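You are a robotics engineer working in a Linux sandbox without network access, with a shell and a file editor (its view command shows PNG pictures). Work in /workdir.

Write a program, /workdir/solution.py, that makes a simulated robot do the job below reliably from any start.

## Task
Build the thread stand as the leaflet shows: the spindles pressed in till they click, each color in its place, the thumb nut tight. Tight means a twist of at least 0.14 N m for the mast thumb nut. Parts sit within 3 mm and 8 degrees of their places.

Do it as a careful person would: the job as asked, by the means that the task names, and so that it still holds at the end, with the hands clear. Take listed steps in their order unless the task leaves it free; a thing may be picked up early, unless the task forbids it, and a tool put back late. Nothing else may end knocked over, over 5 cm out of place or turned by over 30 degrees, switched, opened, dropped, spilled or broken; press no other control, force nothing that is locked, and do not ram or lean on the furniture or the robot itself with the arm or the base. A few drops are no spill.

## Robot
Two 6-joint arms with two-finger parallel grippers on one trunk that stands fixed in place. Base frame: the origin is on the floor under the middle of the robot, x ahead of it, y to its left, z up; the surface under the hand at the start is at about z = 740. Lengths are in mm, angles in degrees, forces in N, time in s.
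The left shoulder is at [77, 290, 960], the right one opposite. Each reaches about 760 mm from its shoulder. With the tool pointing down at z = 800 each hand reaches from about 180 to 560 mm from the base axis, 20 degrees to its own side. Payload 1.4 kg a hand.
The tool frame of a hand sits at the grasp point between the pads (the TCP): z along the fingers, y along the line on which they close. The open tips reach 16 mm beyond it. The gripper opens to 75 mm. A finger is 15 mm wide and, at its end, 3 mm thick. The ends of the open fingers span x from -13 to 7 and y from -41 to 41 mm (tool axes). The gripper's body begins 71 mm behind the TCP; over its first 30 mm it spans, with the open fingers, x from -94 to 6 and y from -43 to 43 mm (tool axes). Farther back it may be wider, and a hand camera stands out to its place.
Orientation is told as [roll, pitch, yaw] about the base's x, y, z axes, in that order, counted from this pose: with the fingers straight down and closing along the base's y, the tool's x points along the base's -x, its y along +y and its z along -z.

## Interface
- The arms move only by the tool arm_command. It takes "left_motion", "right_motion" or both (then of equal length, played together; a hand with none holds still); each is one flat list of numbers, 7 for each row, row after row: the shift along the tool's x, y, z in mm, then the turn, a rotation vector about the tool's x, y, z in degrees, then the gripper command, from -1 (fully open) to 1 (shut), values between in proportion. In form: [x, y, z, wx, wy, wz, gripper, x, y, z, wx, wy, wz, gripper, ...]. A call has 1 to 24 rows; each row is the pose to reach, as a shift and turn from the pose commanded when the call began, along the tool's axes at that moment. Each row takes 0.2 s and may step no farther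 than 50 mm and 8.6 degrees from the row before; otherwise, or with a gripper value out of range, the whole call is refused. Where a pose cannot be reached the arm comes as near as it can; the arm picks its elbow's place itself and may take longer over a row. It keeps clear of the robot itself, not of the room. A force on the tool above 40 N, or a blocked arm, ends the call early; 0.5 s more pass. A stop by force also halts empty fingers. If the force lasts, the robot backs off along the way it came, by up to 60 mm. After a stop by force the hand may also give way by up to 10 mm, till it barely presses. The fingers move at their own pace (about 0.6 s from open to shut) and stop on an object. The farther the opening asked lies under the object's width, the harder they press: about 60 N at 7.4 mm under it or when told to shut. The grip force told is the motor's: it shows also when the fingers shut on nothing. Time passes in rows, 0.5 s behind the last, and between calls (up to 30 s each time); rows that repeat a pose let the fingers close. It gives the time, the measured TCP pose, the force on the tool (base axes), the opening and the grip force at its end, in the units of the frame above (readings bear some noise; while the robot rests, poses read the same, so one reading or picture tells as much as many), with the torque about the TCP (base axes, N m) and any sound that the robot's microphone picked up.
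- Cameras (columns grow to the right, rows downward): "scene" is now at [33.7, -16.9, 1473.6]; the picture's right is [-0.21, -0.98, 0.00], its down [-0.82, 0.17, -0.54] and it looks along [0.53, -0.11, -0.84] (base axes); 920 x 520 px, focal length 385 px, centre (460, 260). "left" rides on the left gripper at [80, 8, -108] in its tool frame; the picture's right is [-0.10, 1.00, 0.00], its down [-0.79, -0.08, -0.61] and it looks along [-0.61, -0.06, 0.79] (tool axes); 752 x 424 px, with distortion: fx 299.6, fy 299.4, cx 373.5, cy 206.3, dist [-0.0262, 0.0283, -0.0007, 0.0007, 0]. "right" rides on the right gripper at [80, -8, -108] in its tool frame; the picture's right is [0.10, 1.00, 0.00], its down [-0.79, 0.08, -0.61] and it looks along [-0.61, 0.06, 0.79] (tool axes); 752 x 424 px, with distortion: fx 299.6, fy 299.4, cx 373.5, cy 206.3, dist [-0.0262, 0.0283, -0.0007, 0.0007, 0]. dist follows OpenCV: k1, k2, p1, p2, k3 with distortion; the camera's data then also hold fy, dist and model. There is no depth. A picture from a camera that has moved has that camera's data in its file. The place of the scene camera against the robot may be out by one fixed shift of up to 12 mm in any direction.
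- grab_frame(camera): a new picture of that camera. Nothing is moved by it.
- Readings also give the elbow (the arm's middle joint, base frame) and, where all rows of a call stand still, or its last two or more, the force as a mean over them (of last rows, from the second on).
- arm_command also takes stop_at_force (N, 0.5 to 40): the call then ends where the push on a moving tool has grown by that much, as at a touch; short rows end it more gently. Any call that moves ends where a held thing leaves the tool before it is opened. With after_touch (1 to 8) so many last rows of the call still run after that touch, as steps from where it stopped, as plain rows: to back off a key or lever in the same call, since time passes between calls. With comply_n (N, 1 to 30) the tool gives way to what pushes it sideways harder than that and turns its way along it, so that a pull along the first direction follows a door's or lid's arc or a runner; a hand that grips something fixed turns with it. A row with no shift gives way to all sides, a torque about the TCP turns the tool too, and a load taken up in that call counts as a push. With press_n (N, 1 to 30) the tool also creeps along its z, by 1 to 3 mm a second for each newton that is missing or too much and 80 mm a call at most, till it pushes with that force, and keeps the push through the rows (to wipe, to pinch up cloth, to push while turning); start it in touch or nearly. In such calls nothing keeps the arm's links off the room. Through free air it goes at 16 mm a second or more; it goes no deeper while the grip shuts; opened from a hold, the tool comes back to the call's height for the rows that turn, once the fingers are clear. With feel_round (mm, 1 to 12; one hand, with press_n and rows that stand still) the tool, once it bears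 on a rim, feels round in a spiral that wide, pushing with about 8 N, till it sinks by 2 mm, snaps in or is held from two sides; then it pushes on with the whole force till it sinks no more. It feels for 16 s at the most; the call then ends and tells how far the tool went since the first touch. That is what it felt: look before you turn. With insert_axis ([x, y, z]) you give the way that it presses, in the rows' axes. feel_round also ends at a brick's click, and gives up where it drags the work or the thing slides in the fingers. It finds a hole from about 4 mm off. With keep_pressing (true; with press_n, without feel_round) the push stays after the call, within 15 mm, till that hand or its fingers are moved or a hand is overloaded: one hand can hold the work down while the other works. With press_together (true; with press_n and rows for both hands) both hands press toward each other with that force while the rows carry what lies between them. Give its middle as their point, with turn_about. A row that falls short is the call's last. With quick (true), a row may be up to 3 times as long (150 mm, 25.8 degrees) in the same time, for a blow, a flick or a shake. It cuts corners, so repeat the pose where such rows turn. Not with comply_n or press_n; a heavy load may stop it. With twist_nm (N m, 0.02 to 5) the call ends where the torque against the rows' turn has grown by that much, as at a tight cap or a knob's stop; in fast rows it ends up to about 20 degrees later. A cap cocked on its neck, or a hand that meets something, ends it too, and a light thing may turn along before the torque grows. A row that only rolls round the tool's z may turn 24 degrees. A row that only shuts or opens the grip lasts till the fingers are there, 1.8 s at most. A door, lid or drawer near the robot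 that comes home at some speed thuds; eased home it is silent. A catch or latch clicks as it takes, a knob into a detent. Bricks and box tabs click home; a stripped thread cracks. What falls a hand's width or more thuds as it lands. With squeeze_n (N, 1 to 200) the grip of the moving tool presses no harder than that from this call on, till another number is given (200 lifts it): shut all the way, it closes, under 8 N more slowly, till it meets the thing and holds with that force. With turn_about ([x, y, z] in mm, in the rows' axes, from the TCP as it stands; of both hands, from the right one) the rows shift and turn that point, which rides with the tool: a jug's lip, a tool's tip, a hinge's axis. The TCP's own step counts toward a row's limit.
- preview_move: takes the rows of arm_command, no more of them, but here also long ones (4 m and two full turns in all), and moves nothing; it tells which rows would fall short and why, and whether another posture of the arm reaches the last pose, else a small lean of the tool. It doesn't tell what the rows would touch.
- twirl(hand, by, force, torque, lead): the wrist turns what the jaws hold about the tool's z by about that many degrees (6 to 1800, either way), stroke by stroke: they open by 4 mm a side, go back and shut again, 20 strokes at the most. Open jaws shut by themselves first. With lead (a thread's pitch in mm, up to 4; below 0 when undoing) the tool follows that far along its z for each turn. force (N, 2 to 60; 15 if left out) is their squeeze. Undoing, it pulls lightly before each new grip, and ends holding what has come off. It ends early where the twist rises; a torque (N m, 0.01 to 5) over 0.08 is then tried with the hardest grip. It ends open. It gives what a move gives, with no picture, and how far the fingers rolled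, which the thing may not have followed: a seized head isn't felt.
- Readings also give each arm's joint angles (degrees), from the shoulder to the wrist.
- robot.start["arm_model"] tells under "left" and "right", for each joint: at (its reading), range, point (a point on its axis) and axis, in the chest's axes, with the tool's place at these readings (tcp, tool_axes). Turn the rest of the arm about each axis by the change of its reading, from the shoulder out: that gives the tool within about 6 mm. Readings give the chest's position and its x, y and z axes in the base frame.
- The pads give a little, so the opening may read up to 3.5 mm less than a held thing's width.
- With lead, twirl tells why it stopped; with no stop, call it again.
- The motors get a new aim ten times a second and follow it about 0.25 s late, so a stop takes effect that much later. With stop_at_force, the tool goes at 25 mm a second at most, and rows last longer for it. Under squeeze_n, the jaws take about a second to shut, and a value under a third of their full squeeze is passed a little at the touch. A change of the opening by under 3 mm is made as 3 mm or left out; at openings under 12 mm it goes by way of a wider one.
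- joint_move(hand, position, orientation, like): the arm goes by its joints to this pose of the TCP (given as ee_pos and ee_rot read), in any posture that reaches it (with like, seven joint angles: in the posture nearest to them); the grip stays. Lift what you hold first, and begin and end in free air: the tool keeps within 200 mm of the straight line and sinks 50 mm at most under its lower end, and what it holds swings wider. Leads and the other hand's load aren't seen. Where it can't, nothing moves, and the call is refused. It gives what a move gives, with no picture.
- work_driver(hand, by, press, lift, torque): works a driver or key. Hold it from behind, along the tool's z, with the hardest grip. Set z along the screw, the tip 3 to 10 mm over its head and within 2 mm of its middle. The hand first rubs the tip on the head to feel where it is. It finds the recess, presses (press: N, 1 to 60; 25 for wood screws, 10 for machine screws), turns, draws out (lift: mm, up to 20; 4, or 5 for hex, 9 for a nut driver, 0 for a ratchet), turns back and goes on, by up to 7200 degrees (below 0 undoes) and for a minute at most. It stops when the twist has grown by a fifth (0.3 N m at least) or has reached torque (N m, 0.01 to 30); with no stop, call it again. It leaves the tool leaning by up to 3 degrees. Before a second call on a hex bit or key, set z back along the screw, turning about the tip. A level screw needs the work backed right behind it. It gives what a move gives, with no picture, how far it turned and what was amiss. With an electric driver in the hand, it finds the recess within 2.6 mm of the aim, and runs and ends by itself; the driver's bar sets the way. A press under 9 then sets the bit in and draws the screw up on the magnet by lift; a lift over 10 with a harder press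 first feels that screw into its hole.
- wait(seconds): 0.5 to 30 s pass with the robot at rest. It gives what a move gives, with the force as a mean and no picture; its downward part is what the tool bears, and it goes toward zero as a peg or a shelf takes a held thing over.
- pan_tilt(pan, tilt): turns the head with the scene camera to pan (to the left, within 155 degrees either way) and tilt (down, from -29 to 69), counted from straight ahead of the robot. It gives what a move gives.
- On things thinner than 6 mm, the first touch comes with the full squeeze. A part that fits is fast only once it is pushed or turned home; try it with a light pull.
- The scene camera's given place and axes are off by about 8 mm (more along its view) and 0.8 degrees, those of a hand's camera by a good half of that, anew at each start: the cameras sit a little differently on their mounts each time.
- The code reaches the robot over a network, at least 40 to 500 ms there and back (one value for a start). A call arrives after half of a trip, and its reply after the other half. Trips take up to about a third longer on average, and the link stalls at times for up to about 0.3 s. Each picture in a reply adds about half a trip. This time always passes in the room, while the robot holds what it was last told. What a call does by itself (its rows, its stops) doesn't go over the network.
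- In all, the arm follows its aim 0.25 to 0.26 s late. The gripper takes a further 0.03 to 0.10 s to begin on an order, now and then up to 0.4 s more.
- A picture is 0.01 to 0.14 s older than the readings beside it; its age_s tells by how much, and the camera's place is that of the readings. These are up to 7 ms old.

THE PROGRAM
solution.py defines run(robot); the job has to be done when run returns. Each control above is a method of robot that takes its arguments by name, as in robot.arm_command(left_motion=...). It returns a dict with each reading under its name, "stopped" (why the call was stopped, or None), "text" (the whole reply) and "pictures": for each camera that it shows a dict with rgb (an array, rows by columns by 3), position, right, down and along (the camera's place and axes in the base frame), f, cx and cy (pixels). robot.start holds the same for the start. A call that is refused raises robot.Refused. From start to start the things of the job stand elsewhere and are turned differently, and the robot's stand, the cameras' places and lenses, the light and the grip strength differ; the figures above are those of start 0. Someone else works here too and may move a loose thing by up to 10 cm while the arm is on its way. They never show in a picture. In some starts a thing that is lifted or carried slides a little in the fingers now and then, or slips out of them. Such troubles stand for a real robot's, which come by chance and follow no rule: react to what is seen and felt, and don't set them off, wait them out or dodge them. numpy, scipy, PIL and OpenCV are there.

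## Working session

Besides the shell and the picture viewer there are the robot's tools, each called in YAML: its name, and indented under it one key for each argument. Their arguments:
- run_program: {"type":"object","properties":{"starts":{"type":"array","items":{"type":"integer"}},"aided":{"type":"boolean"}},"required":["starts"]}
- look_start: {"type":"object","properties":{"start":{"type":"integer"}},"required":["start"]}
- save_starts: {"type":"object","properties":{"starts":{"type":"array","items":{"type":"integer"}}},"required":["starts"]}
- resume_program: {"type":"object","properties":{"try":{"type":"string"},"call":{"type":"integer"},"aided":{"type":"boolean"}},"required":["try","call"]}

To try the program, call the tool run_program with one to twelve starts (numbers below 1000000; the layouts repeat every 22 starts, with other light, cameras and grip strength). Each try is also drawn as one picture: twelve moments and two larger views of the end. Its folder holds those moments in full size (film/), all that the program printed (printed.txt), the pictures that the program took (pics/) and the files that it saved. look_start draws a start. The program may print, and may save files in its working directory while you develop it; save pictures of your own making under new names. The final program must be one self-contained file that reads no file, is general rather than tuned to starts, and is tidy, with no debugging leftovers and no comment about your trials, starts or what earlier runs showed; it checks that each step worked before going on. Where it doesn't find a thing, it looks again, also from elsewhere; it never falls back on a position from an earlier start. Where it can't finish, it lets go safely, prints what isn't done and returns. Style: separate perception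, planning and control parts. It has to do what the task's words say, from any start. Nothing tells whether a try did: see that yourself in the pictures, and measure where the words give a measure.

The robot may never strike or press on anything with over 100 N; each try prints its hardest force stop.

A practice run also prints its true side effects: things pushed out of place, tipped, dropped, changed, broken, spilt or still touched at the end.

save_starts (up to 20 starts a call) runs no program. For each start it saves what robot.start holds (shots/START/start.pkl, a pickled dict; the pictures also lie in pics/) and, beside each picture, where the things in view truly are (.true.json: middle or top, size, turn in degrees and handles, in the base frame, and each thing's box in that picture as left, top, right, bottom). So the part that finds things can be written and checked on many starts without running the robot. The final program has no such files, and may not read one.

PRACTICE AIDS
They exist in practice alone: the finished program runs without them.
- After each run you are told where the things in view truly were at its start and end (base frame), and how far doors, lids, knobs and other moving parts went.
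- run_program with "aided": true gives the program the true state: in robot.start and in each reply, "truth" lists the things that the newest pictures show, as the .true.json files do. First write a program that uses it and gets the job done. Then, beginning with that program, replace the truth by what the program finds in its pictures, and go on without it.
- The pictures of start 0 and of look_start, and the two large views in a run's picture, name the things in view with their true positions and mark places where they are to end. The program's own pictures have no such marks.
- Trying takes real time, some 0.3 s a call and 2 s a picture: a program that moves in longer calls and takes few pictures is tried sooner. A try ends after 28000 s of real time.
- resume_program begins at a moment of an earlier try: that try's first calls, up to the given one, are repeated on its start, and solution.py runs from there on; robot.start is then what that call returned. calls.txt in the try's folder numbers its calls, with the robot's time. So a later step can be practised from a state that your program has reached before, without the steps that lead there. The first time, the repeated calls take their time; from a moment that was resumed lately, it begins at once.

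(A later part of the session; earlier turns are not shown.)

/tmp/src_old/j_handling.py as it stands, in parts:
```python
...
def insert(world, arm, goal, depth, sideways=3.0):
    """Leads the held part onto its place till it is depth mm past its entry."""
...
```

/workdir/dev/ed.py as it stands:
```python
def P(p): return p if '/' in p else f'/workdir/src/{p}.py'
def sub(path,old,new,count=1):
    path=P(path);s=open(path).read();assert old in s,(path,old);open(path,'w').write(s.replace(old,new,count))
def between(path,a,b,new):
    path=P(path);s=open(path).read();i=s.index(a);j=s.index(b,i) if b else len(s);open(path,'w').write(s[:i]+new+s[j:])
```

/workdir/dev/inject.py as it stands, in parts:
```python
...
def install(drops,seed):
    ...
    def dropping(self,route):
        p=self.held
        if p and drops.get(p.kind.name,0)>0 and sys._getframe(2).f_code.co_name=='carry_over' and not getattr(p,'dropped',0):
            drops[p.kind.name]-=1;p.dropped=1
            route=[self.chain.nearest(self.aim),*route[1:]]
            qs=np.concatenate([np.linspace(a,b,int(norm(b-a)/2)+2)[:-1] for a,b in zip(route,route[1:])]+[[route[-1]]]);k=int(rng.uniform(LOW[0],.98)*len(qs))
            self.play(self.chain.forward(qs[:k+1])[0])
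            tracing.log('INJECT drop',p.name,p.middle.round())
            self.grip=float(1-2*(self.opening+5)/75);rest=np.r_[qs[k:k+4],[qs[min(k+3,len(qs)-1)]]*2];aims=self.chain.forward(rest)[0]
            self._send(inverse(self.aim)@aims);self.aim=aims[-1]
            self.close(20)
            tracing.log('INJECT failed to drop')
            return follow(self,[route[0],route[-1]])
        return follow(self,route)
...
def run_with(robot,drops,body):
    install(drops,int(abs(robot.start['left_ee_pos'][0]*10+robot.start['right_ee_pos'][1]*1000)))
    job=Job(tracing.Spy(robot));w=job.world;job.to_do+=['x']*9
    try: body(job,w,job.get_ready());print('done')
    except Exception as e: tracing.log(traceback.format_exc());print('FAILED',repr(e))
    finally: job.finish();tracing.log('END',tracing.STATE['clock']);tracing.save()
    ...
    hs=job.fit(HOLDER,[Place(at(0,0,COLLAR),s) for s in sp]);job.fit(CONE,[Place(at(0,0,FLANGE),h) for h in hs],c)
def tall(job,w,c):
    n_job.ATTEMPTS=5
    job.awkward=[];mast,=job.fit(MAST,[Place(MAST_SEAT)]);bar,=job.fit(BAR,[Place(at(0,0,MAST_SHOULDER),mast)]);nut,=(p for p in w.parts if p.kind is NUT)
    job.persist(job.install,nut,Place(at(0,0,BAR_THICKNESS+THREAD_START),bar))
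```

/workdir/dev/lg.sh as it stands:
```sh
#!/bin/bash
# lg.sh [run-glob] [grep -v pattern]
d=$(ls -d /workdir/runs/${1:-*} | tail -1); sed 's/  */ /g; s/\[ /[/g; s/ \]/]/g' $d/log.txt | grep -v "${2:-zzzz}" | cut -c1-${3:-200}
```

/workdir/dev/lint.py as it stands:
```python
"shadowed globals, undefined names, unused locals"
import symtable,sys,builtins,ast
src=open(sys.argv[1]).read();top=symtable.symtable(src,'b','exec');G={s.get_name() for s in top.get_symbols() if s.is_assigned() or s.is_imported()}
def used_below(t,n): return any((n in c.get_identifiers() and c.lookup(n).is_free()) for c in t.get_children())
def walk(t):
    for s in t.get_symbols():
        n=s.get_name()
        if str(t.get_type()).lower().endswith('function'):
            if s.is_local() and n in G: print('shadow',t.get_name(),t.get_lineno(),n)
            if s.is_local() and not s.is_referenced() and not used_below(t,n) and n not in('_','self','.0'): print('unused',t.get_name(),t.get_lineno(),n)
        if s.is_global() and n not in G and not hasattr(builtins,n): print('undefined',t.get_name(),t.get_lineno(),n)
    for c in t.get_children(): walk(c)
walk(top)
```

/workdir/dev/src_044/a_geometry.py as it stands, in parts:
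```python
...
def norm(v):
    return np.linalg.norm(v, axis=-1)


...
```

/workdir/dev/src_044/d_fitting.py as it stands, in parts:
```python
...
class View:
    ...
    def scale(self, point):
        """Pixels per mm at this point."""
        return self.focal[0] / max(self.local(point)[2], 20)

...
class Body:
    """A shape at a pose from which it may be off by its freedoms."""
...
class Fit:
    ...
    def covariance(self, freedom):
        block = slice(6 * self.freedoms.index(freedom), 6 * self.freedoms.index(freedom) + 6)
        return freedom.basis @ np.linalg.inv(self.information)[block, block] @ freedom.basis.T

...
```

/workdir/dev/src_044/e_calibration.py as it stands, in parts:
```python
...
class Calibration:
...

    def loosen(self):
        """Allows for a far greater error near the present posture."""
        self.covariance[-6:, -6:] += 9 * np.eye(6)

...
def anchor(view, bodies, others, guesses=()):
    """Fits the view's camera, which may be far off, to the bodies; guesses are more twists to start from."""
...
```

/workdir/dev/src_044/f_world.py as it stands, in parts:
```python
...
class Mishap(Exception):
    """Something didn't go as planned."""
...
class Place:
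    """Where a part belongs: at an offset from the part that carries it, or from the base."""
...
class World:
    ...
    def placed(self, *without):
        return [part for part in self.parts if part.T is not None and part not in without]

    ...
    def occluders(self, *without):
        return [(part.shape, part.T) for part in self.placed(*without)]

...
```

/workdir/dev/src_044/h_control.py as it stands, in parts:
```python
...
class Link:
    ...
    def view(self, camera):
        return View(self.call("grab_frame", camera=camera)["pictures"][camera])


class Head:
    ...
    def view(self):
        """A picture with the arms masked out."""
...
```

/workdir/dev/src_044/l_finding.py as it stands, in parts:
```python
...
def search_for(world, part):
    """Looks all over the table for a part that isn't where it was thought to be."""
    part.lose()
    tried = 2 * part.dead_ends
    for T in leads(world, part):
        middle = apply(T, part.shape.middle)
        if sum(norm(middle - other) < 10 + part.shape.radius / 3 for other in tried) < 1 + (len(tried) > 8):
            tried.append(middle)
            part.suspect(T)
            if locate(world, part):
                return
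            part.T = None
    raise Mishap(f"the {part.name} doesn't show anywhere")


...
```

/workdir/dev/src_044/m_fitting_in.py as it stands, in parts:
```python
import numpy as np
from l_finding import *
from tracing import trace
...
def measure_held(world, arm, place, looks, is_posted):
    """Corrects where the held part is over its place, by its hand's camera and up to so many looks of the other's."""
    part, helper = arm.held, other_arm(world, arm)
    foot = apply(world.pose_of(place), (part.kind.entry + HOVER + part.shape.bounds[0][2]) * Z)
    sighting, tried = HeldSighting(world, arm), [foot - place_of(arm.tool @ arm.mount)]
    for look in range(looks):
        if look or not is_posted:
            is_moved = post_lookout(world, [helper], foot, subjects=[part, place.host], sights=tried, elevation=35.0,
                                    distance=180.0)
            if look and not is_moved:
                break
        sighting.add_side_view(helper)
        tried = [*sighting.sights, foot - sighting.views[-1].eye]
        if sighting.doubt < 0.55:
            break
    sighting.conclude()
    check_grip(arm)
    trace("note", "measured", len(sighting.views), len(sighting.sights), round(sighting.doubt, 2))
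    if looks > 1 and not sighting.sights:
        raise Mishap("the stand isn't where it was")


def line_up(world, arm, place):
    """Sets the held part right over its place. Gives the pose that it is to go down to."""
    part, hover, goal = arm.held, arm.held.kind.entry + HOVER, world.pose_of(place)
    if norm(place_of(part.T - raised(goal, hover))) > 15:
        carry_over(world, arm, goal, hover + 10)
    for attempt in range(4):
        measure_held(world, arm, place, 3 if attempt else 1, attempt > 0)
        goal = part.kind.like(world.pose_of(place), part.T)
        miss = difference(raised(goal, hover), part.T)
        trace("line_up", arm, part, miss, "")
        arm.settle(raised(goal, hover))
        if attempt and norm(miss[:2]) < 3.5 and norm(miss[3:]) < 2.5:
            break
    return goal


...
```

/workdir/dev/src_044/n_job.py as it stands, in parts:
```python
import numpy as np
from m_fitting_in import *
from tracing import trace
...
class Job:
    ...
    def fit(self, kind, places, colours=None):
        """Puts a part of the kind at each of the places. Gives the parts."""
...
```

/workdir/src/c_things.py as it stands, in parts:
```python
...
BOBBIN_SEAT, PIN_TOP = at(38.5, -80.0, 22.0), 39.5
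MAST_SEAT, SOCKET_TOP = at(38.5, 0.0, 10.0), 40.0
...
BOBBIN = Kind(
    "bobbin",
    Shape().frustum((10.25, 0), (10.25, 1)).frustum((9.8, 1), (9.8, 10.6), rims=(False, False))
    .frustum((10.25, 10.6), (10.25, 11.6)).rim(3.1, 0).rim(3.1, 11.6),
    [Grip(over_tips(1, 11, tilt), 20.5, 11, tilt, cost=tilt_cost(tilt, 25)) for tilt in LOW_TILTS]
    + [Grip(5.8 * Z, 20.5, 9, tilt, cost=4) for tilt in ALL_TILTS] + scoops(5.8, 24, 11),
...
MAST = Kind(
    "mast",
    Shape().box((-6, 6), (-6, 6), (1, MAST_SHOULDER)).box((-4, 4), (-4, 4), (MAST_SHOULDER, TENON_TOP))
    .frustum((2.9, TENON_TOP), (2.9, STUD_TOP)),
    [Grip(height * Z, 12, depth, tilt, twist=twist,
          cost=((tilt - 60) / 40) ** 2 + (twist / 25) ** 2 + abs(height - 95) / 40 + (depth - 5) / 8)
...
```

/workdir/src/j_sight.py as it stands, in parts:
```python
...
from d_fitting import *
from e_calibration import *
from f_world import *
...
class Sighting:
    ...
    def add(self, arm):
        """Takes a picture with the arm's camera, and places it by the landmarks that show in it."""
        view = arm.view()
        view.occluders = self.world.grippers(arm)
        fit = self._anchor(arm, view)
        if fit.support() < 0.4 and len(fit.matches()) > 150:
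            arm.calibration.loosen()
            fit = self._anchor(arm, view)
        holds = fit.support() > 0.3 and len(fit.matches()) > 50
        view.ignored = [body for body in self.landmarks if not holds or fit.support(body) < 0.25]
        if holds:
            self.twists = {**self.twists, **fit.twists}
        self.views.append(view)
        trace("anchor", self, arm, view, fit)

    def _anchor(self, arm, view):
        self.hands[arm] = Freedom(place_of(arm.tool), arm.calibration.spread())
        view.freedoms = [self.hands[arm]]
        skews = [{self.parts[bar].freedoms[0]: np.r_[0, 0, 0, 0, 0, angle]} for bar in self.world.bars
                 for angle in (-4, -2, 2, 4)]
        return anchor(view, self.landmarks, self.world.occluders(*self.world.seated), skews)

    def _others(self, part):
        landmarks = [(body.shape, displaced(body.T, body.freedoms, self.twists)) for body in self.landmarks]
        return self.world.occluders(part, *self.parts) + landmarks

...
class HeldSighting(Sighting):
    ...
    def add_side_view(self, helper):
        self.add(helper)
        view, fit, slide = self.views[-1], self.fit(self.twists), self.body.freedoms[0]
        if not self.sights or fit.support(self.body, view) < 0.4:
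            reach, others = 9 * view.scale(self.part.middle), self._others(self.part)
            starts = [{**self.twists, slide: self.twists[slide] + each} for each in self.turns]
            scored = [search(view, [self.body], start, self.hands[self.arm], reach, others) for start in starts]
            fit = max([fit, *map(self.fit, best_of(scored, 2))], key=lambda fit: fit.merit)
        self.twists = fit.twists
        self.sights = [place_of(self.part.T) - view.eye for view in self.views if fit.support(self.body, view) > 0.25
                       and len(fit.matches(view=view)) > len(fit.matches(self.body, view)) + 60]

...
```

View /workdir/v/m.png

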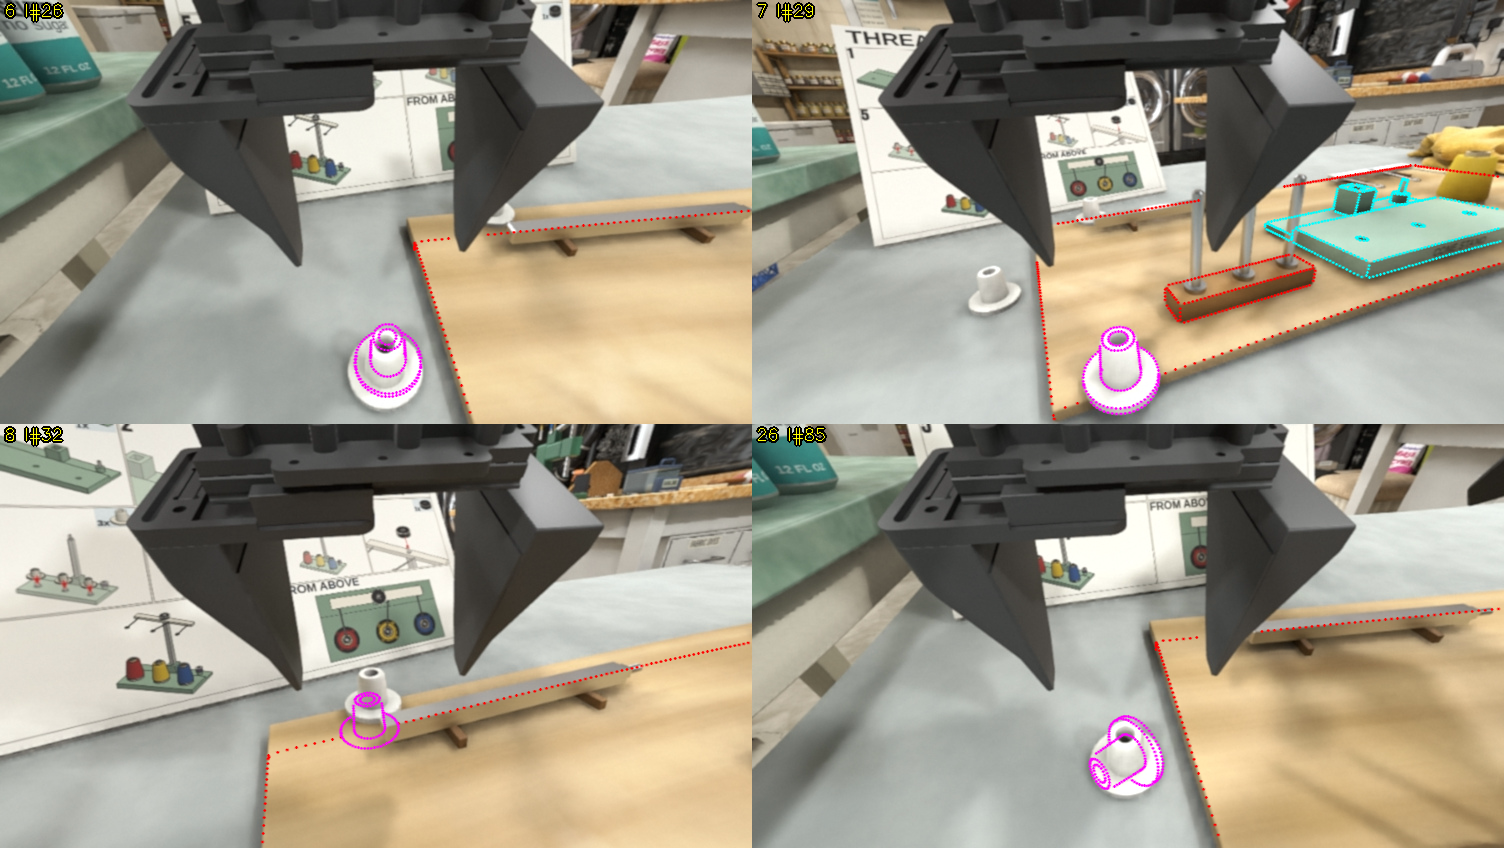

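```bash
cd /workdir && grep -h -B1 "measured [34]" runs/04[15]_*/log.txt runs/036_*/log.txt | sed 's/  */ /g' | grep -v "^--" | paste - - | sed -E 's/\[[-0-9. e]*\] err/err/; s/base \[.*#[0-9]* measured/M/; s/\[[0-9, ]*\]//' | awk '$NF>0.7' | cut -c1-130 | head -50;  grep -h "measured" runs/04[15]_*/log.txt runs/036_*/log.txt | wc -l
```

```text
#259 fit mast  0.80/51 0.63/130 0.67/155 0.65/86 err[ 0.6 0.5 -0.1] tilt 0.2/0 M 4 3 0.71
#131 fit mast  0.77/45 0.55/139 0.66/157 0.60/95 err[0.4 1.3 0.5] tilt 0.5/1 M 4 3 0.71
#169 fit mast  0.65/52 0.66/130 0.67/110 0.73/91 err[-0.3 0.5 -0.2] tilt 0.4/0 M 4 3 0.73
#193 fit mast  0.68/59 0.45/110 0.62/166 0.56/182 err[0.5 0.6 0.1] tilt 0.4/0 M 4 3 0.81
#190 fit mast  0.80/46 0.31/172 0.21/156 0.17/158 err[ 12.8 -11. 4.3] tilt 0.9/1 M 4 1 2.56
#226 fit mast  0.79/45 0.28/174 0.23/163 0.17/163 err[ 11.8 -12.5 3.5] tilt 0.9/2 M 4 1 2.57
#260 fit mast  0.78/46 0.32/170 0.19/152 0.16/157 err[ 11.3 -12.3 6.1] tilt 0.7/1 M 4 1 2.56
#289 fit mast  0.79/45 0.31/169 0.20/153 0.16/159 err[ 12.1 -12. 7.1] tilt 0.5/1 M 4 1 2.57
#124 fit mast  0.74/46 0.61/88 0.63/112 0.61/144 err[0.8 0. 0.7] tilt 0.5/0 M 4 3 0.73
#120 fit mast  0.61/46 0.61/101 0.71/156 0.62/203 err[1.2 0.2 0.8] tilt 0.2/0 M 4 3 0.73
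#153 fit mast  0.75/43 0.44/146 0.68/115 0.56/83 err[-0. 0.1 0.3] tilt 0.5/0 M 4 3 0.73
487
```

```bash
cd /workdir && python3 - <<'EOF'
import sys;sys.path.insert(0,'dev')
from ed import *
sub('e_calibration','''    def loosen(self):
        """Allows for a far greater error near the present posture."""
        self.covariance[-6:, -6:] += 9 * np.eye(6)''','''    def loosen(self, times):
        """Allows for an error near the present posture that is so many times the usual one."""
        self.covariance[-6:, -6:] += times ** 2 * np.eye(6)''')
sub('j_sight',"arm.calibration.loosen()","arm.calibration.loosen(3)")
sub('j_sight','''        return anchor(view, self.landmarks, self.world.occluders(*self.world.seated), skews)
''','''        laid_out = [part for part in self.world.placed(*self.world.seated) if part.doubt <= 1]
        bodies = self.landmarks + [Body(part.shape, part.T) for part in laid_out]
        return anchor(view, bodies, self.world.occluders(*self.world.seated, *laid_out), skews)
''')
sub('j_sight','''            reach, others = 9 * view.scale(self.part.middle), self._others(self.part)
''','''            spread = np.sqrt(self.hands[self.arm].covariance[:3, :3].max())
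            reach, others = 3 * max(spread, 3) * view.scale(self.part.middle), self._others(self.part)
''')
sub('m_fitting_in','''    """Corrects where the held part is over its place, by its hand's camera and up to so many looks of the other's."""
''','''    """Corrects where the held part is over its place, by its hand's camera and up to so many looks of the other's.

    Tells whether it showed from two sides.
    """
''')
sub('m_fitting_in','''    if looks > 1 and not sighting.sights:
        raise Mishap("the stand isn't where it was")
''','''    if looks > 1 and sighting.doubt > 1.5:
        arm.calibration.loosen(9)
        if not sighting.sights:
            raise Mishap("the stand isn't where it was")
    return sighting.doubt <= 1.5
''')
sub('m_fitting_in',"        measure_held(world, arm, place, 3 if attempt else 1, attempt > 0)","        is_sure = measure_held(world, arm, place, 3 if attempt else 1, attempt > 0)")
sub('m_fitting_in',"if attempt and norm(miss[:2]) < 3.5","if attempt and is_sure and norm(miss[:2]) < 3.5")
sub('l_finding','''            part.T = None
    raise''','''            part.T = None
    part.dead_ends.clear()
    raise''')
sub('dev/inject.py'," and not getattr(p,'dropped',0):",":")
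sub('dev/inject.py',"def tall(",'''def masts(job,w,c):
    n_job.ATTEMPTS=14;job.awkward=[];job.fit(BOBBIN,[Place(BOBBIN_SEAT)]);job.fit(MAST,[Place(MAST_SEAT)])
def tall(''')
EOF
cat > solution.py <<'EOF'
import sys;sys.path[:0]=['/workdir/src','/workdir/dev']
from inject import *
def run(robot): run_with(robot,{'mast':4},masts)
EOF
python3 dev/lint.py src/g_planning.py | head; grep -n "doubt" src/*.py | grep "1\.0\|= 1\b" | cut -c1-160
```

```text
undefined backed 17 unit
undefined backed 17 Z
undefined backed 17 shifted
undefined backed 17 axis_of
undefined opening_for 30 FULL_OPENING
undefined forearm_gaps 34 apply
unused forearm_gaps 34 points
undefined forearm_gaps 34 inverse
undefined forearm_gaps 34 FOREARM_RADIUS
undefined genexpr 45 norm
src/f_world.py:82:        part.T, part.place, part.doubt = self.pose_of(place), place, 1.0
src/g_planning.py:58:        gaps = shape.gaps(poses[free], other, where, room + (1.0 if doubt is None else 10 + doubt)) - room
src/j_sight.py:68:        laid_out = [part for part in self.world.placed(*self.world.seated) if part.doubt <= 1]
src/m_fitting_in.py:35:    return sighting.doubt <= 1.5
```

run_program:
  starts: [103,108,10,8]
  aided: true

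```text
start 103: the program ran to its end; ended at 896 s after 358 calls; force stops 0; side effects: none; picture: runs/046_start103/film.png
truly, at the start (base frame, mm): cone holder middle [682.0, 164.0, 765.0], turned -101.0 degrees; red thread cone middle [375.0, -219.0, 769.0], turned -3.0 degrees; cone holder middle [434.0, 201.0, 765.0], turned -65.0 degrees; yellow thread cone middle [537.0, -307.0, 780.0], turned -20.0 degrees; cone holder middle [558.0, 277.0, 754.0], turned -163.0 degrees; blue thread cone middle [381.0, -317.0, 769.0], turned -16.0 degrees; square mast middle [638.0, 64.0, 765.0], turned 45.0 degrees; guide bar middle [627.0, -320.0, 763.0], turned -90.0 degrees; wound bobbin middle [370.0, -69.0, 746.0], turned -37.0 degrees; spindle middle [473.0, 132.0, 797.0], turned -90.0 degrees; spindle middle [473.0, 90.0, 797.0], turned -90.0 degrees; spindle middle [473.0, 48.0, 797.0], turned -90.0 degrees; mast thumb nut middle [465.0, -319.0, 758.0], turned -148.0 degrees; jar sealer head middle [320.0, 671.0, 1027.0], slid to 0.2 (shut 0.0, open 36.0); thread stand base middle [504.0, -120.0, 771.0], turned -90.0 degrees; jar sealer middle [365.0, 680.0, 970.0], turned 0.0 degrees
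truly, at the end (base frame, mm): cone holder middle [682.0, 164.0, 765.0], turned -101.0 degrees; red thread cone middle [375.0, -219.0, 769.0], turned -3.0 degrees; cone holder middle [434.0, 201.0, 765.0], turned -65.0 degrees; yellow thread cone middle [537.0, -307.0, 780.0], turned -20.0 degrees; cone holder middle [558.0, 277.0, 754.0], turned -163.0 degrees; blue thread cone middle [381.0, -317.0, 769.0], turned -16.0 degrees; square mast middle [543.0, -120.0, 866.0], turned -90.0 degrees; guide bar middle [627.0, -320.0, 763.0], turned -90.0 degrees; wound bobbin middle [543.0, -200.0, 779.0], turned -76.0 degrees; spindle middle [473.0, 132.0, 797.0], turned -90.0 degrees; spindle middle [473.0, 90.0, 797.0], turned -90.0 degrees; spindle middle [473.0, 48.0, 797.0], turned -90.0 degrees; mast thumb nut middle [465.0, -319.0, 758.0], turned -148.0 degrees; jar sealer head middle [320.0, 671.0, 1027.0], slid to 0.2 (shut 0.0, open 36.0); jar sealer middle [365.0, 680.0, 970.0], turned 0.0 degrees; canning lid middle [580.0, 580.0, 951.0], turned -10.0 degrees
truly, parts that move: jar sealer head slides from 0 (shut) to 36 (open) mm: 0.2 at the start, 0.2 to 0.2 on the way, 0.2 at the end; jar sealer pump slides from 0 (shut) to 40 (open) mm: -0 at the start, -0 to -0 on the way, -0 at the end
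Trouble: the mast slipped out of the left hand.
Trouble: the mast slipped out of the left hand.
Trouble: the mast slipped out of the left hand.
Trouble: the mast slipped out of the left hand.
Trouble: the mast lies badly in the hand.
Trouble: the mast lies badly in the hand.
done

start 108: the program ran to its end; ended at 926 s after 354 calls; force stops 0; side effects: wj mast was dropped, not set down; picture: runs/046_start108/film.png
truly, at the start (base frame, mm): cone holder middle [683.0, 125.0, 754.0], turned -2.0 degrees; red thread cone middle [382.0, -398.0, 780.0], turned 149.0 degrees; cone holder middle [586.0, 283.0, 765.0], turned 175.0 degrees; yellow thread cone middle [349.0, -203.0, 769.0], turned 85.0 degrees; cone holder middle [420.0, 267.0, 765.0], turned -51.0 degrees; blue thread cone middle [402.0, -287.0, 780.0], turned 139.0 degrees; square mast middle [588.0, 115.0, 765.0], turned 43.0 degrees; guide bar middle [577.0, -270.0, 763.0], turned -90.0 degrees; wound bobbin middle [369.0, -57.0, 751.0], turned -161.0 degrees; spindle middle [423.0, 182.0, 797.0], turned -90.0 degrees; spindle middle [423.0, 140.0, 797.0], turned -90.0 degrees; spindle middle [423.0, 98.0, 797.0], turned -90.0 degrees; mast thumb nut middle [578.0, -115.0, 758.0], turned -90.0 degrees; thread stand base middle [454.0, -70.0, 771.0], turned -90.0 degrees; jar sealer middle [315.0, 730.0, 970.0], turned 0.0 degrees; thread stand parts board middle [508.0, -70.0, 753.0], turned -90.0 degrees
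truly, at the end (base frame, mm): cone holder middle [683.0, 125.0, 754.0], turned -2.0 degrees; red thread cone middle [382.0, -398.0, 780.0], turned 149.0 degrees; cone holder middle [586.0, 283.0, 765.0], turned 175.0 degrees; yellow thread cone middle [349.0, -203.0, 769.0], turned 85.0 degrees; cone holder middle [420.0, 267.0, 765.0], turned -51.0 degrees; blue thread cone middle [402.0, -287.0, 780.0], turned 139.0 degrees; square mast middle [493.0, -70.0, 866.0], turned 180.0 degrees; guide bar middle [577.0, -270.0, 763.0], turned -90.0 degrees; wound bobbin middle [493.0, -150.0, 779.0], turned 73.0 degrees; spindle middle [423.0, 182.0, 797.0], turned -90.0 degrees; spindle middle [423.0, 140.0, 797.0], turned -90.0 degrees; spindle middle [423.0, 98.0, 797.0], turned -90.0 degrees; mast thumb nut middle [784.0, -180.0, 747.0], turned -58.0 degrees; jar sealer middle [315.0, 730.0, 970.0], turned 0.0 degrees; canning lid middle [530.0, 630.0, 951.0], turned -10.0 degrees; new plum jam jar middle [530.0, 630.0, 896.0], turned -10.0 degrees
truly, parts that move: jar sealer pump slides from 0 (shut) to 40 (open) mm: -0 at the start, -0 to -0 on the way, -0 at the end; jar sealer head slides from 0 (shut) to 36 (open) mm: 0.2 at the start, 0.2 to 0.2 on the way, 0.2 at the end
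Trouble: the mast slipped out of the left hand.
Trouble: the mast slipped out of the left hand.
Trouble: the mast slipped out of the right hand.
Trouble: the mast slipped out of the right hand.
done

start 10: the program ran to its end; ended at 877 s after 390 calls; force stops 0; side effects: none; picture: runs/046_start10/film.png
truly, at the start (base frame, mm): cone holder middle [637.0, 333.0, 765.0], turned -169.0 degrees; red thread cone middle [499.0, -212.0, 780.0], turned -126.0 degrees; cone holder middle [492.0, 296.0, 765.0], turned 168.0 degrees; yellow thread cone middle [509.0, -437.0, 759.0], turned -2.0 degrees; cone holder middle [403.0, 292.0, 754.0], turned 158.0 degrees; blue thread cone middle [619.0, -345.0, 780.0], turned 5.0 degrees; square mast middle [638.0, 165.0, 765.0], turned 46.0 degrees; guide bar middle [627.0, -220.0, 763.0], turned -90.0 degrees; wound bobbin middle [381.0, -22.0, 746.0], turned -94.0 degrees; spindle middle [473.0, 232.0, 797.0], turned -90.0 degrees; spindle middle [473.0, 190.0, 797.0], turned -90.0 degrees; spindle middle [473.0, 148.0, 797.0], turned -90.0 degrees; mast thumb nut middle [532.0, -275.0, 758.0], turned 98.0 degrees; jar sealer middle [365.0, 780.0, 970.0], turned 0.0 degrees; canning lid middle [580.0, 680.0, 951.0], turned -10.0 degrees; new plum jam jar middle [580.0, 680.0, 896.0], turned -10.0 degrees
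truly, at the end (base frame, mm): cone holder middle [637.0, 333.0, 765.0], turned -169.0 degrees; red thread cone middle [520.0, -258.0, 780.0], turned 173.0 degrees; cone holder middle [492.0, 296.0, 765.0], turned 168.0 degrees; yellow thread cone middle [509.0, -437.0, 759.0], turned -2.0 degrees; cone holder middle [403.0, 292.0, 754.0], turned 158.0 degrees; blue thread cone middle [619.0, -345.0, 780.0], turned 5.0 degrees; square mast middle [543.0, -20.0, 866.0], turned 0.0 degrees; guide bar middle [628.0, -225.0, 763.0], turned -87.0 degrees; wound bobbin middle [543.0, -100.0, 779.0], turned -133.0 degrees; spindle middle [473.0, 232.0, 797.0], turned -90.0 degrees; spindle middle [473.0, 190.0, 797.0], turned -90.0 degrees; spindle middle [473.0, 148.0, 797.0], turned -90.0 degrees; mast thumb nut middle [538.0, -289.0, 758.0], turned 132.0 degrees; jar sealer middle [365.0, 780.0, 970.0], turned 0.0 degrees; canning lid middle [580.0, 680.0, 951.0], turned -10.0 degrees
truly, parts that move: jar sealer head slides from 0 (shut) to 36 (open) mm: 0.2 at the start, 0.2 to 0.2 on the way, 0.2 at the end; jar sealer pump slides from 0 (shut) to 40 (open) mm: -0 at the start, -0 to -0 on the way, -0 at the end
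Trouble: the mast slipped out of the left hand.
Trouble: the mast slipped out of the right hand.
Trouble: the mast slipped out of the right hand.
Trouble: the mast slipped out of the right hand.
done

start 8: the program ran to its end; ended at 2002 s after 886 calls; force stops 0; side effects: none; picture: runs/046_start8/film.png
truly, at the start (base frame, mm): cone holder middle [524.0, 312.0, 765.0], turned 128.0 degrees; red thread cone middle [444.0, -243.0, 780.0], turned -19.0 degrees; cone holder middle [516.0, 230.0, 765.0], turned -84.0 degrees; yellow thread cone middle [598.0, -253.0, 780.0], turned 37.0 degrees; cone holder middle [567.0, 416.0, 765.0], turned -47.0 degrees; blue thread cone middle [447.0, -315.0, 769.0], turned 99.0 degrees; square mast middle [588.0, 265.0, 765.0], turned 46.0 degrees; guide bar middle [577.0, -120.0, 763.0], turned -90.0 degrees; wound bobbin middle [603.0, -5.0, 757.0], turned -20.0 degrees; spindle middle [423.0, 332.0, 797.0], turned -90.0 degrees; spindle middle [423.0, 290.0, 797.0], turned -90.0 degrees; spindle middle [423.0, 248.0, 797.0], turned -90.0 degrees; mast thumb nut middle [394.0, -164.0, 758.0], turned -23.0 degrees; thread stand base middle [455.0, 80.0, 771.0], turned -90.0 degrees; thread stand parts board middle [508.0, 80.0, 753.0], turned -90.0 degrees
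truly, at the end (base frame, mm): cone holder middle [524.0, 312.0, 765.0], turned 128.0 degrees; red thread cone middle [472.0, -94.0, 780.0], turned 1.0 degrees; cone holder middle [516.0, 230.0, 765.0], turned -84.0 degrees; yellow thread cone middle [328.0, -54.0, 765.0], turned 94.0 degrees; cone holder middle [567.0, 416.0, 765.0], turned -47.0 degrees; blue thread cone middle [420.0, -399.0, 769.0], turned 80.0 degrees; square mast middle [299.0, -54.0, 746.0], turned 174.0 degrees; guide bar middle [577.0, -120.0, 763.0], turned -90.0 degrees; wound bobbin middle [493.0, 0.0, 779.0], turned 18.0 degrees; spindle middle [423.0, 332.0, 797.0], turned -90.0 degrees; spindle middle [423.0, 290.0, 797.0], turned -90.0 degrees; spindle middle [423.0, 248.0, 797.0], turned -90.0 degrees; mast thumb nut middle [394.0, -164.0, 758.0], turned -23.0 degrees
truly, parts that move: jar sealer head slides from 0 (shut) to 36 (open) mm: 0.2 at the start, 0.2 to 0.2 on the way, 0.2 at the end
Trouble: the mast slipped out of the left hand.
Trouble: the mast doesn't show anywhere.
Trouble: the mast lies badly in the hand.
Trouble: the mast lies badly in the hand.
Trouble: the mast slipped out of the left hand.
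Trouble: the mast doesn't show anywhere.
Trouble: the mast doesn't show anywhere.
Trouble: the mast isn't where it was.
Trouble: no hand can get at the mast.
Trouble: the mast slipped out of the left hand.
Trouble: the mast slipped out of the left hand.
Trouble: the mast doesn't show anywhere.
Trouble: the yellow cone slipped out of the right hand.
Trouble: the mast isn't where it was.
FAILED Mishap("the mast isn't where it was")
```

```bash
cd /workdir && ls runs | tail -8 && wc -l src/*.py && dev/lg.sh "046_start8" zzzz 200 | wc -l && cat runs/046_start8/printed.txt | head -60
```

```text
044_start109
045_start102
045_start103
045_start108
046_start10
046_start103
046_start108
046_start8
   141 src/a_geometry.py
    61 src/b_kinematics.py
   132 src/c_shapes.py
   282 src/c_things.py
   282 src/d_fitting.py
   115 src/e_calibration.py
   111 src/f_world.py
   454 src/g_planning.py
   232 src/h_control.py
   263 src/i_survey.py
   326 src/j_sight.py
   184 src/k_handling.py
   182 src/l_finding.py
   290 src/m_fitting_in.py
   205 src/n_job.py
  3260 total
820
Trouble: the mast slipped out of the left hand.
Trouble: the mast doesn't show anywhere.
Trouble: the mast lies badly in the hand.
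Trouble: the mast lies badly in the hand.
Trouble: the mast slipped out of the left hand.
Trouble: the mast doesn't show anywhere.
Trouble: the mast doesn't show anywhere.
Trouble: the mast isn't where it was.
Trouble: no hand can get at the mast.
Trouble: the mast slipped out of the left hand.
Trouble: the mast slipped out of the left hand.
Trouble: the mast doesn't show anywhere.
Trouble: the yellow cone slipped out of the right hand.
Trouble: the mast isn't where it was.
FAILED Mishap("the mast isn't where it was")
```

```bash
cd /workdir && cat src/l_finding.py src/n_job.py
```

```text
from contextlib import suppress
import numpy as np
from k_handling import *
from tracing import trace

# ======================================================================== control: looking for things

HEAD_POSES = ((0, 55), (18, 48), (-18, 48), (0, 42), (0, 65))


def survey_room(link, world):
    """Finds the board, the base and what stands about, and reads the leaflet. Gives the cones' colours in order."""
    for pan, tilt in HEAD_POSES:
        link.call("pan_tilt", pan=pan, tilt=tilt)
        view = link.view("scene")
        board = find_board(view)
        leaflet = board and read_leaflet(view.at(board[1]))
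        if leaflet:
            break
    else:
        raise Mishap("the parts board and the leaflet don't show")
    (robot_base, camera), (colours, sheet) = board, leaflet
    for arm in world.arms:
        arm.calibration = Calibration(arm.chain, robot_base, arm.posture)
        arm.update()
    world.head = Head(link, camera)
    world.fixtures = [(TRUNK, robot_base), (BEYOND_TABLE, np.eye(4))]
    world.clutter = [(shape, np.eye(4)) for shape in (sheet, *Survey(view.at(camera), world).clutter())]
    return colours


def free_arms(world):
    return [arm for arm in world.arms if not arm.held]


def clear_view(world):
    """A picture from the head with the free arms out of the way."""
    for arm in free_arms(world):
        park(world, arm)
    return world.head.view()


def find_stand(world, view):
    """Follows the base to where the head's picture shows it, if it has moved. Tells whether it shows."""
    T = find_base(view, world)
    if T is not None and (np.abs(difference(T, world.base)) > (2.5, 2.5, 2.5, 1.5, 1.5, 1.5)).any():
        world.move_base(T)
    return T is not None


def calibrate(world, arm):
    """Finds where the hand's camera sits and how the arm's readings are off, by looking at the base."""
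    mount, good_looks = None, 0
    looks = ((0, 0, 60, 290), (0, 60, 40, 225), (30, 130, 70, 225), (0, 0, 45, 360), (0, 40, 70, 290))
    for x, y, elevation, distance in looks:
        if post_lookout(world, [arm], apply(world.base, (x, y * arm.side, 10)), elevation=elevation, distance=distance):
            if mount is None:
                mount = find_camera_mount(arm.link.view(arm.name), arm.side, arm.opening)
                arm.mount = arm.mount if mount is None else mount
            good_looks += see_stand(world, arm)
        if good_looks == 3:
            return park(world, arm)
    raise Mishap(f"the {arm.name} hand's camera doesn't show the base")


def locate(world, part):
    """Takes a close look at a part whose place is roughly known, and more from elsewhere if in doubt.

    Tells whether it is there.
    """
    recognition = Recognition(world, part)
    for _ in range(3):
        sights = [part.middle - view.eye for view in recognition.views]
        arm = post_lookout(world, free_arms(world), part.middle, subjects=[part], sights=sights)
        if arm is None:
            break
        recognition.add(placed_view(world, arm))
        if recognition.is_sure:
            part.T, part.level, part.doubt = recognition.best.T, recognition.best.is_level, 2.0
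            return True
        if recognition.is_hopeless:
            break
    return False


def leads(world, part):
    """Rough poses of a lost part: by what is new to the head's camera, by all it shows, then by the hands' cameras."""
    view, last = clear_view(world), part.lost_at
    find_stand(world, view)
    if part.backdrop:
        yield from Survey(view, world, part.backdrop).spots(part)[:3]
    yield from Survey(view, world).spots(part)[:3]
    targets = np.array([(0, 0, 0), (140, 0, 0), (-170, 0, 0), *zip(*grid((-120, 120), (-200, 200), 0)), (-40, 380, 0),
                        (-40, -380, 0)])
    for target in [last * (1, 1, 0), *targets[np.argsort(norm(targets - last))]]:
        arm = post_lookout(world, free_arms(world), target * 1.0, distance=290.0)
        if arm:
            yield from Survey(placed_view(world, arm), world).spots(part)[:2]


def search_for(world, part):
    """Looks all over the table for a part that isn't where it was thought to be."""
    part.lose()
    tried = 2 * part.dead_ends
    for T in leads(world, part):
        middle = apply(T, part.shape.middle)
        if sum(norm(middle - other) < 10 + part.shape.radius / 3 for other in tried) < 1 + (len(tried) > 8):
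            tried.append(middle)
            part.suspect(T)
            if locate(world, part):
                return
            part.T = None
    part.dead_ends.clear()
    raise Mishap(f"the {part.name} doesn't show anywhere")


def spot_parts(world, view):
    """Gives each part that has no pose yet a rough one, by the head's picture."""
    survey = Survey(view, world)
    for part in world.parts:
        part.backdrop = Snapshot(view)
        if part.T is None:
            part.suspect(next(iter(survey.spots(part)), None))


def make_sure_of(world, part):
    if part.T is None or part.doubt > 2 and not locate(world, part):
        search_for(world, part)


def bring_within_reach(world, part):
    """Makes sure where the part lies, and draws it nearer while it is too far out for a good grip."""
    make_sure_of(world, part)
    for _ in range(3):
        plan = is_far_out(world, part) and plan_drag(world, part)
        if not plan:
            break
        shove(world, part, plan)
        make_sure_of(world, part)


def take_stock(world, *without):
    """Looks over the table from the head, and finds again what has been moved."""
    view = clear_view(world)
    if not find_stand(world, view) and not (post_lookout(world, world.arms[:1], place_of(world.base), distance=290.0)
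                                            and see_stand(world, world.arms[0])):
        raise Mishap("the base doesn't show")
    loose = world.placed(*world.seated, *without)
    for part in loose:
        if seems_moved(view, part):
            trace("note", "moved?", part.name)
            part.doubt = 12.0
    for part in loose:
        with suppress(Mishap):
            make_sure_of(world, part)
            part.backdrop = Snapshot(view)
    return view


def is_found_in_place(world, part, place):
    """Whether a part that was last known to be close to its place sits in it, by a good look from both hands."""
    target = apply(world.pose_of(place), part.shape.middle)
    if norm((part.whereabouts - target)[:2]) > 30:
        return False
    arms, sights = [], []
    for arm in world.arms:
        if post_lookout(world, [arm], target, subjects=[part, place.host], sights=sights, elevation=40.0):
            arms.append(arm)
            sights.append(target - place_of(arm.tool @ arm.mount))
    return sits_in_place(world, arms, part, place)


def unseen_parts(world):
    """The seated parts that don't show in their places from any side, but for those that the cones cover."""
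    unseen = [part for part in world.seated if part.kind not in (SPINDLE, HOLDER)]
    for arm, height in ((arm, height) for height in (60, 160, 10) for arm in world.arms):
        target = apply(world.base, (20, 30 * arm.side, height))
        if unseen and post_lookout(world, [arm], target, subjects=world.seated, elevation=35.0, distance=225.0):
            shown = seen_in_place(world, arm)
            unseen = [part for part in unseen if part not in shown]
            park(world, arm)
    return unseen
import numpy as np
from m_fitting_in import *
from tracing import trace

# ======================================================================== the job

ATTEMPTS = 14


class Job:
    """Builds the stand in the leaflet's order, and keeps a list of what is still to do."""

    def __init__(self, robot):
        self.link, self.world = Link(robot), World()
        self.world.arms = [Arm(self.link, "left"), Arm(self.link, "right")]
        self.to_do = ["bobbin", "mast", "spindles", "cone holders", "cones", "guide bar", "thumb nut"]
        self.awkward = []

    def run(self):
        world = self.world
        colours = self.get_ready()
        self.fit(BOBBIN, [Place(BOBBIN_SEAT)])
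        mast, = self.fit(MAST, [Place(MAST_SEAT)])
        spindles = self.fit(SPINDLE, [Place(seat) for seat in SPINDLE_SEATS])
        holders = self.fit(HOLDER, [Place(at(0, 0, COLLAR), spindle) for spindle in spindles])
        self.fit(CONE, [Place(at(0, 0, FLANGE), holder) for holder in holders], colours)
        bar, = self.fit(BAR, [Place(at(0, 0, MAST_SHOULDER), mast)])
        nut, = (part for part in world.parts if part.kind is NUT)
        self.persist(self.fasten, nut, Place(at(0, 0, BAR_THICKNESS + THREAD_START), bar))
        if abs(world.skew_of(bar) - 1) > 2.2:
            self.persist(centre_bar, world, bar, min(world.skew_of(bar) + 5.5, 1.5))
        self.to_do = [f"check of the {part.name}" for part in self.persist(unseen_parts, world)]
        if self.to_do:
            raise Mishap("not all parts show in their places")

    def get_ready(self):
        """Finds everything. Gives the cones' colours from left to right."""
        world = self.world
        for arm in world.arms:
            arm.jump(parking_reading(arm))
        colours = survey_room(self.link, world)
        loose = [*(Part(CONE, colour=colour) for colour in colours), Part(NUT),
                 *(Part(HOLDER) for _ in range(3)), Part(BOBBIN)]
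        world.parts = [Part(MAST, MAST_ON_BEARERS, 1.0), Part(BAR, BAR_ON_BEARERS, 1.0),
                       *(Part(SPINDLE, seat, 1.0) for seat in RACK_SEATS), *loose]
        view = clear_view(world)
        find_stand(world, view)
        spot_parts(world, view)
        for arm in world.arms:
            self.persist(calibrate, world, arm)
        for part in sorted(world.placed(), key=lambda part: -part.middle[1]):
            if part.doubt > 2 and not self.persist(locate, world, part):
                part.lose()
        for part in loose:
            self.persist(make_sure_of, world, part)
        stand = [(shape, world.base @ T) for shape, T in FINISHED_STAND]
        self.awkward = [part for part in loose if part.kind is not BOBBIN and not stays_handy(world, part, stand)]
        trace("step", self, "ready")
        return colours

    def persist(self, action, *arguments):
        """Does the action, putting things right and trying again where it goes wrong."""
        for attempt in range(ATTEMPTS):
            try:
                if attempt:
                    self.recover(attempt)
                return action(*arguments)
            except (Mishap, ValueError) as mishap:  # a fit or a plan with nothing to go on raises the latter
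                trace("mishap", self, mishap)
                print(f"Trouble: {mishap}.")
                last = mishap
        raise last

    def recover(self, attempt):
        """Draws the hands back and looks for the stand.

        A held part is put down if it has slid, else at every other attempt.
        """
        world = self.world
        for arm in world.arms:
            withdraw(world, arm)
        find_stand(world, clear_view(world))
        for arm in world.arms:
            if arm.held and (attempt % 2 == 0 or arm.has_slid):
                put_aside(world, arm, is_urgent=attempt > 2)

    def fit(self, kind, places, colours=None):
        """Puts a part of the kind at each of the places. Gives the parts."""
        parts = []
        for place, colour in zip(places, colours or [None] * len(places)):
            candidates = [part for part in self.world.parts if part.kind is kind and part.colour == colour
                          and not part.place]
            part = min(candidates, key=lambda part: (part not in self.awkward, part.T is None, -part.whereabouts[1]))
            self.awkward = [other for other in self.awkward if other is not part
                            and not self.persist(self.move_aside, other)]
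            self.persist(self.install, part, place)
            parts.append(part)
            trace("step", self, part.name)
        self.to_do.pop(0)
        return parts

    def move_aside(self, part):
        """Moves a part to a free spot if a hand can get at it. Tells whether it could."""
        world = self.world
        if world.holder_of(part):
            put_aside(world, world.holder_of(part))
            return True
        take_stock(world)
        bring_within_reach(world, part)
        transfer = plan_staging(world, part)
        trace("plan", part, transfer)
        if transfer:
            take(world, part, transfer)
            set_down(world, transfer.arm, transfer.goal)
        return transfer is not None

    def fetch(self, part, place):
        """Gets the part into a hand that can bring it to its place, by way of free spots if need be."""
        world = self.world
        for _ in range(7):
            bring_within_reach(world, part)
            goal, rise = world.pose_of(place), part.kind.entry + HOVER
            transfer = plan_transfer(world, part, goal, rise + 10)
            trace("plan", part, transfer)
            if transfer is None:
                self.make_room(part)
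                continue
            if part.has_to_click and transfer.final and stands_in(world, part, place):
                return take(world, part, transfer, 0.0)
            is_threaded = norm(place_of(part.T - goal)[:2]) < 5
            take(world, part, transfer, max(rise - height_over(goal, part.T), 10) if is_threaded else LIFT)
            if transfer.final:
                return
            set_down(world, transfer.arm, transfer.goal)
        raise Mishap(f"no hand can bring the {part.name} to its place")

    def make_room(self, part):
        """Moves a neighbour out of the way of a part that no hand can grip, or else pushes the part into the open."""
        neighbours = [other for other in self.world.placed(part) if other.kind.round and not other.place
                      and other.kind is not SPINDLE and norm(other.middle - part.middle) < 120]
        if any(self.move_aside(other)
               for other in sorted(neighbours, key=lambda other: norm(other.middle - part.middle))):
            return
        push = plan_push(self.world, part)
        if push is None:
            part.dead_ends.append(part.middle)
            part.lose()
            raise Mishap(f"no hand can get at the {part.name}")
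        shove(self.world, part, push)

    def install(self, part, place):
        world = self.world
        if not world.holder_of(part):
            view = take_stock(world, part)
            if is_found_in_place(world, part, place) and not part.has_to_click:
                return world.seat(part, place)
            if part.T is not None and part.level and seems_moved(view, part):
                part.doubt = 12.0
            self.fetch(part, place)
        arm = world.holder_of(part)
        put_in(world, arm, place)
        if not sits_in_place(world, [arm, other_arm(world, arm)], part, place):
            raise Mishap(f"the {part.name} doesn't sit in its place")
        if part.has_to_click:
            raise Mishap(f"the {part.name} hasn't clicked yet")
        world.seat(part, place)

    def fasten(self, nut, place):
        """Sets the nut on its thread, runs it down, and tightens it on the bar once that stands square."""
        world, bar = self.world, place.host
        if not nut.place:
            self.install(nut, place)
            trace("step", self, "nut on")
        screwing = Screwing(world, nut)
        screwing.approach()
        screwing.run_down(1.0)
        if abs(world.skew_of(bar) - 1) > 1.5:
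            screwing.leave()
            centre_bar(world, bar, 1.5)
            screwing.approach()
        trace("step", self, "run down")
        screwing.tighten()
        screwing.leave()

    def finish(self):
        """Puts down what is still held, and takes the hands away."""
        for arm in self.world.arms:
            try:
                withdraw(self.world, arm)
                if arm.held:
                    put_aside(self.world, arm)
                park(self.world, arm)
            except Exception as trouble:
                print(f"The {arm.name} hand couldn't be cleared: {trouble}.")


def run(robot):
    job = Job(robot)
    try:
        job.run()
        print("The thread stand is built.")
    except Exception as trouble:
        trace("mishap", job, trouble)
        print(f"Stopped: {trouble}. Not done: {', '.join(job.to_do)}.")
    job.finish()
```

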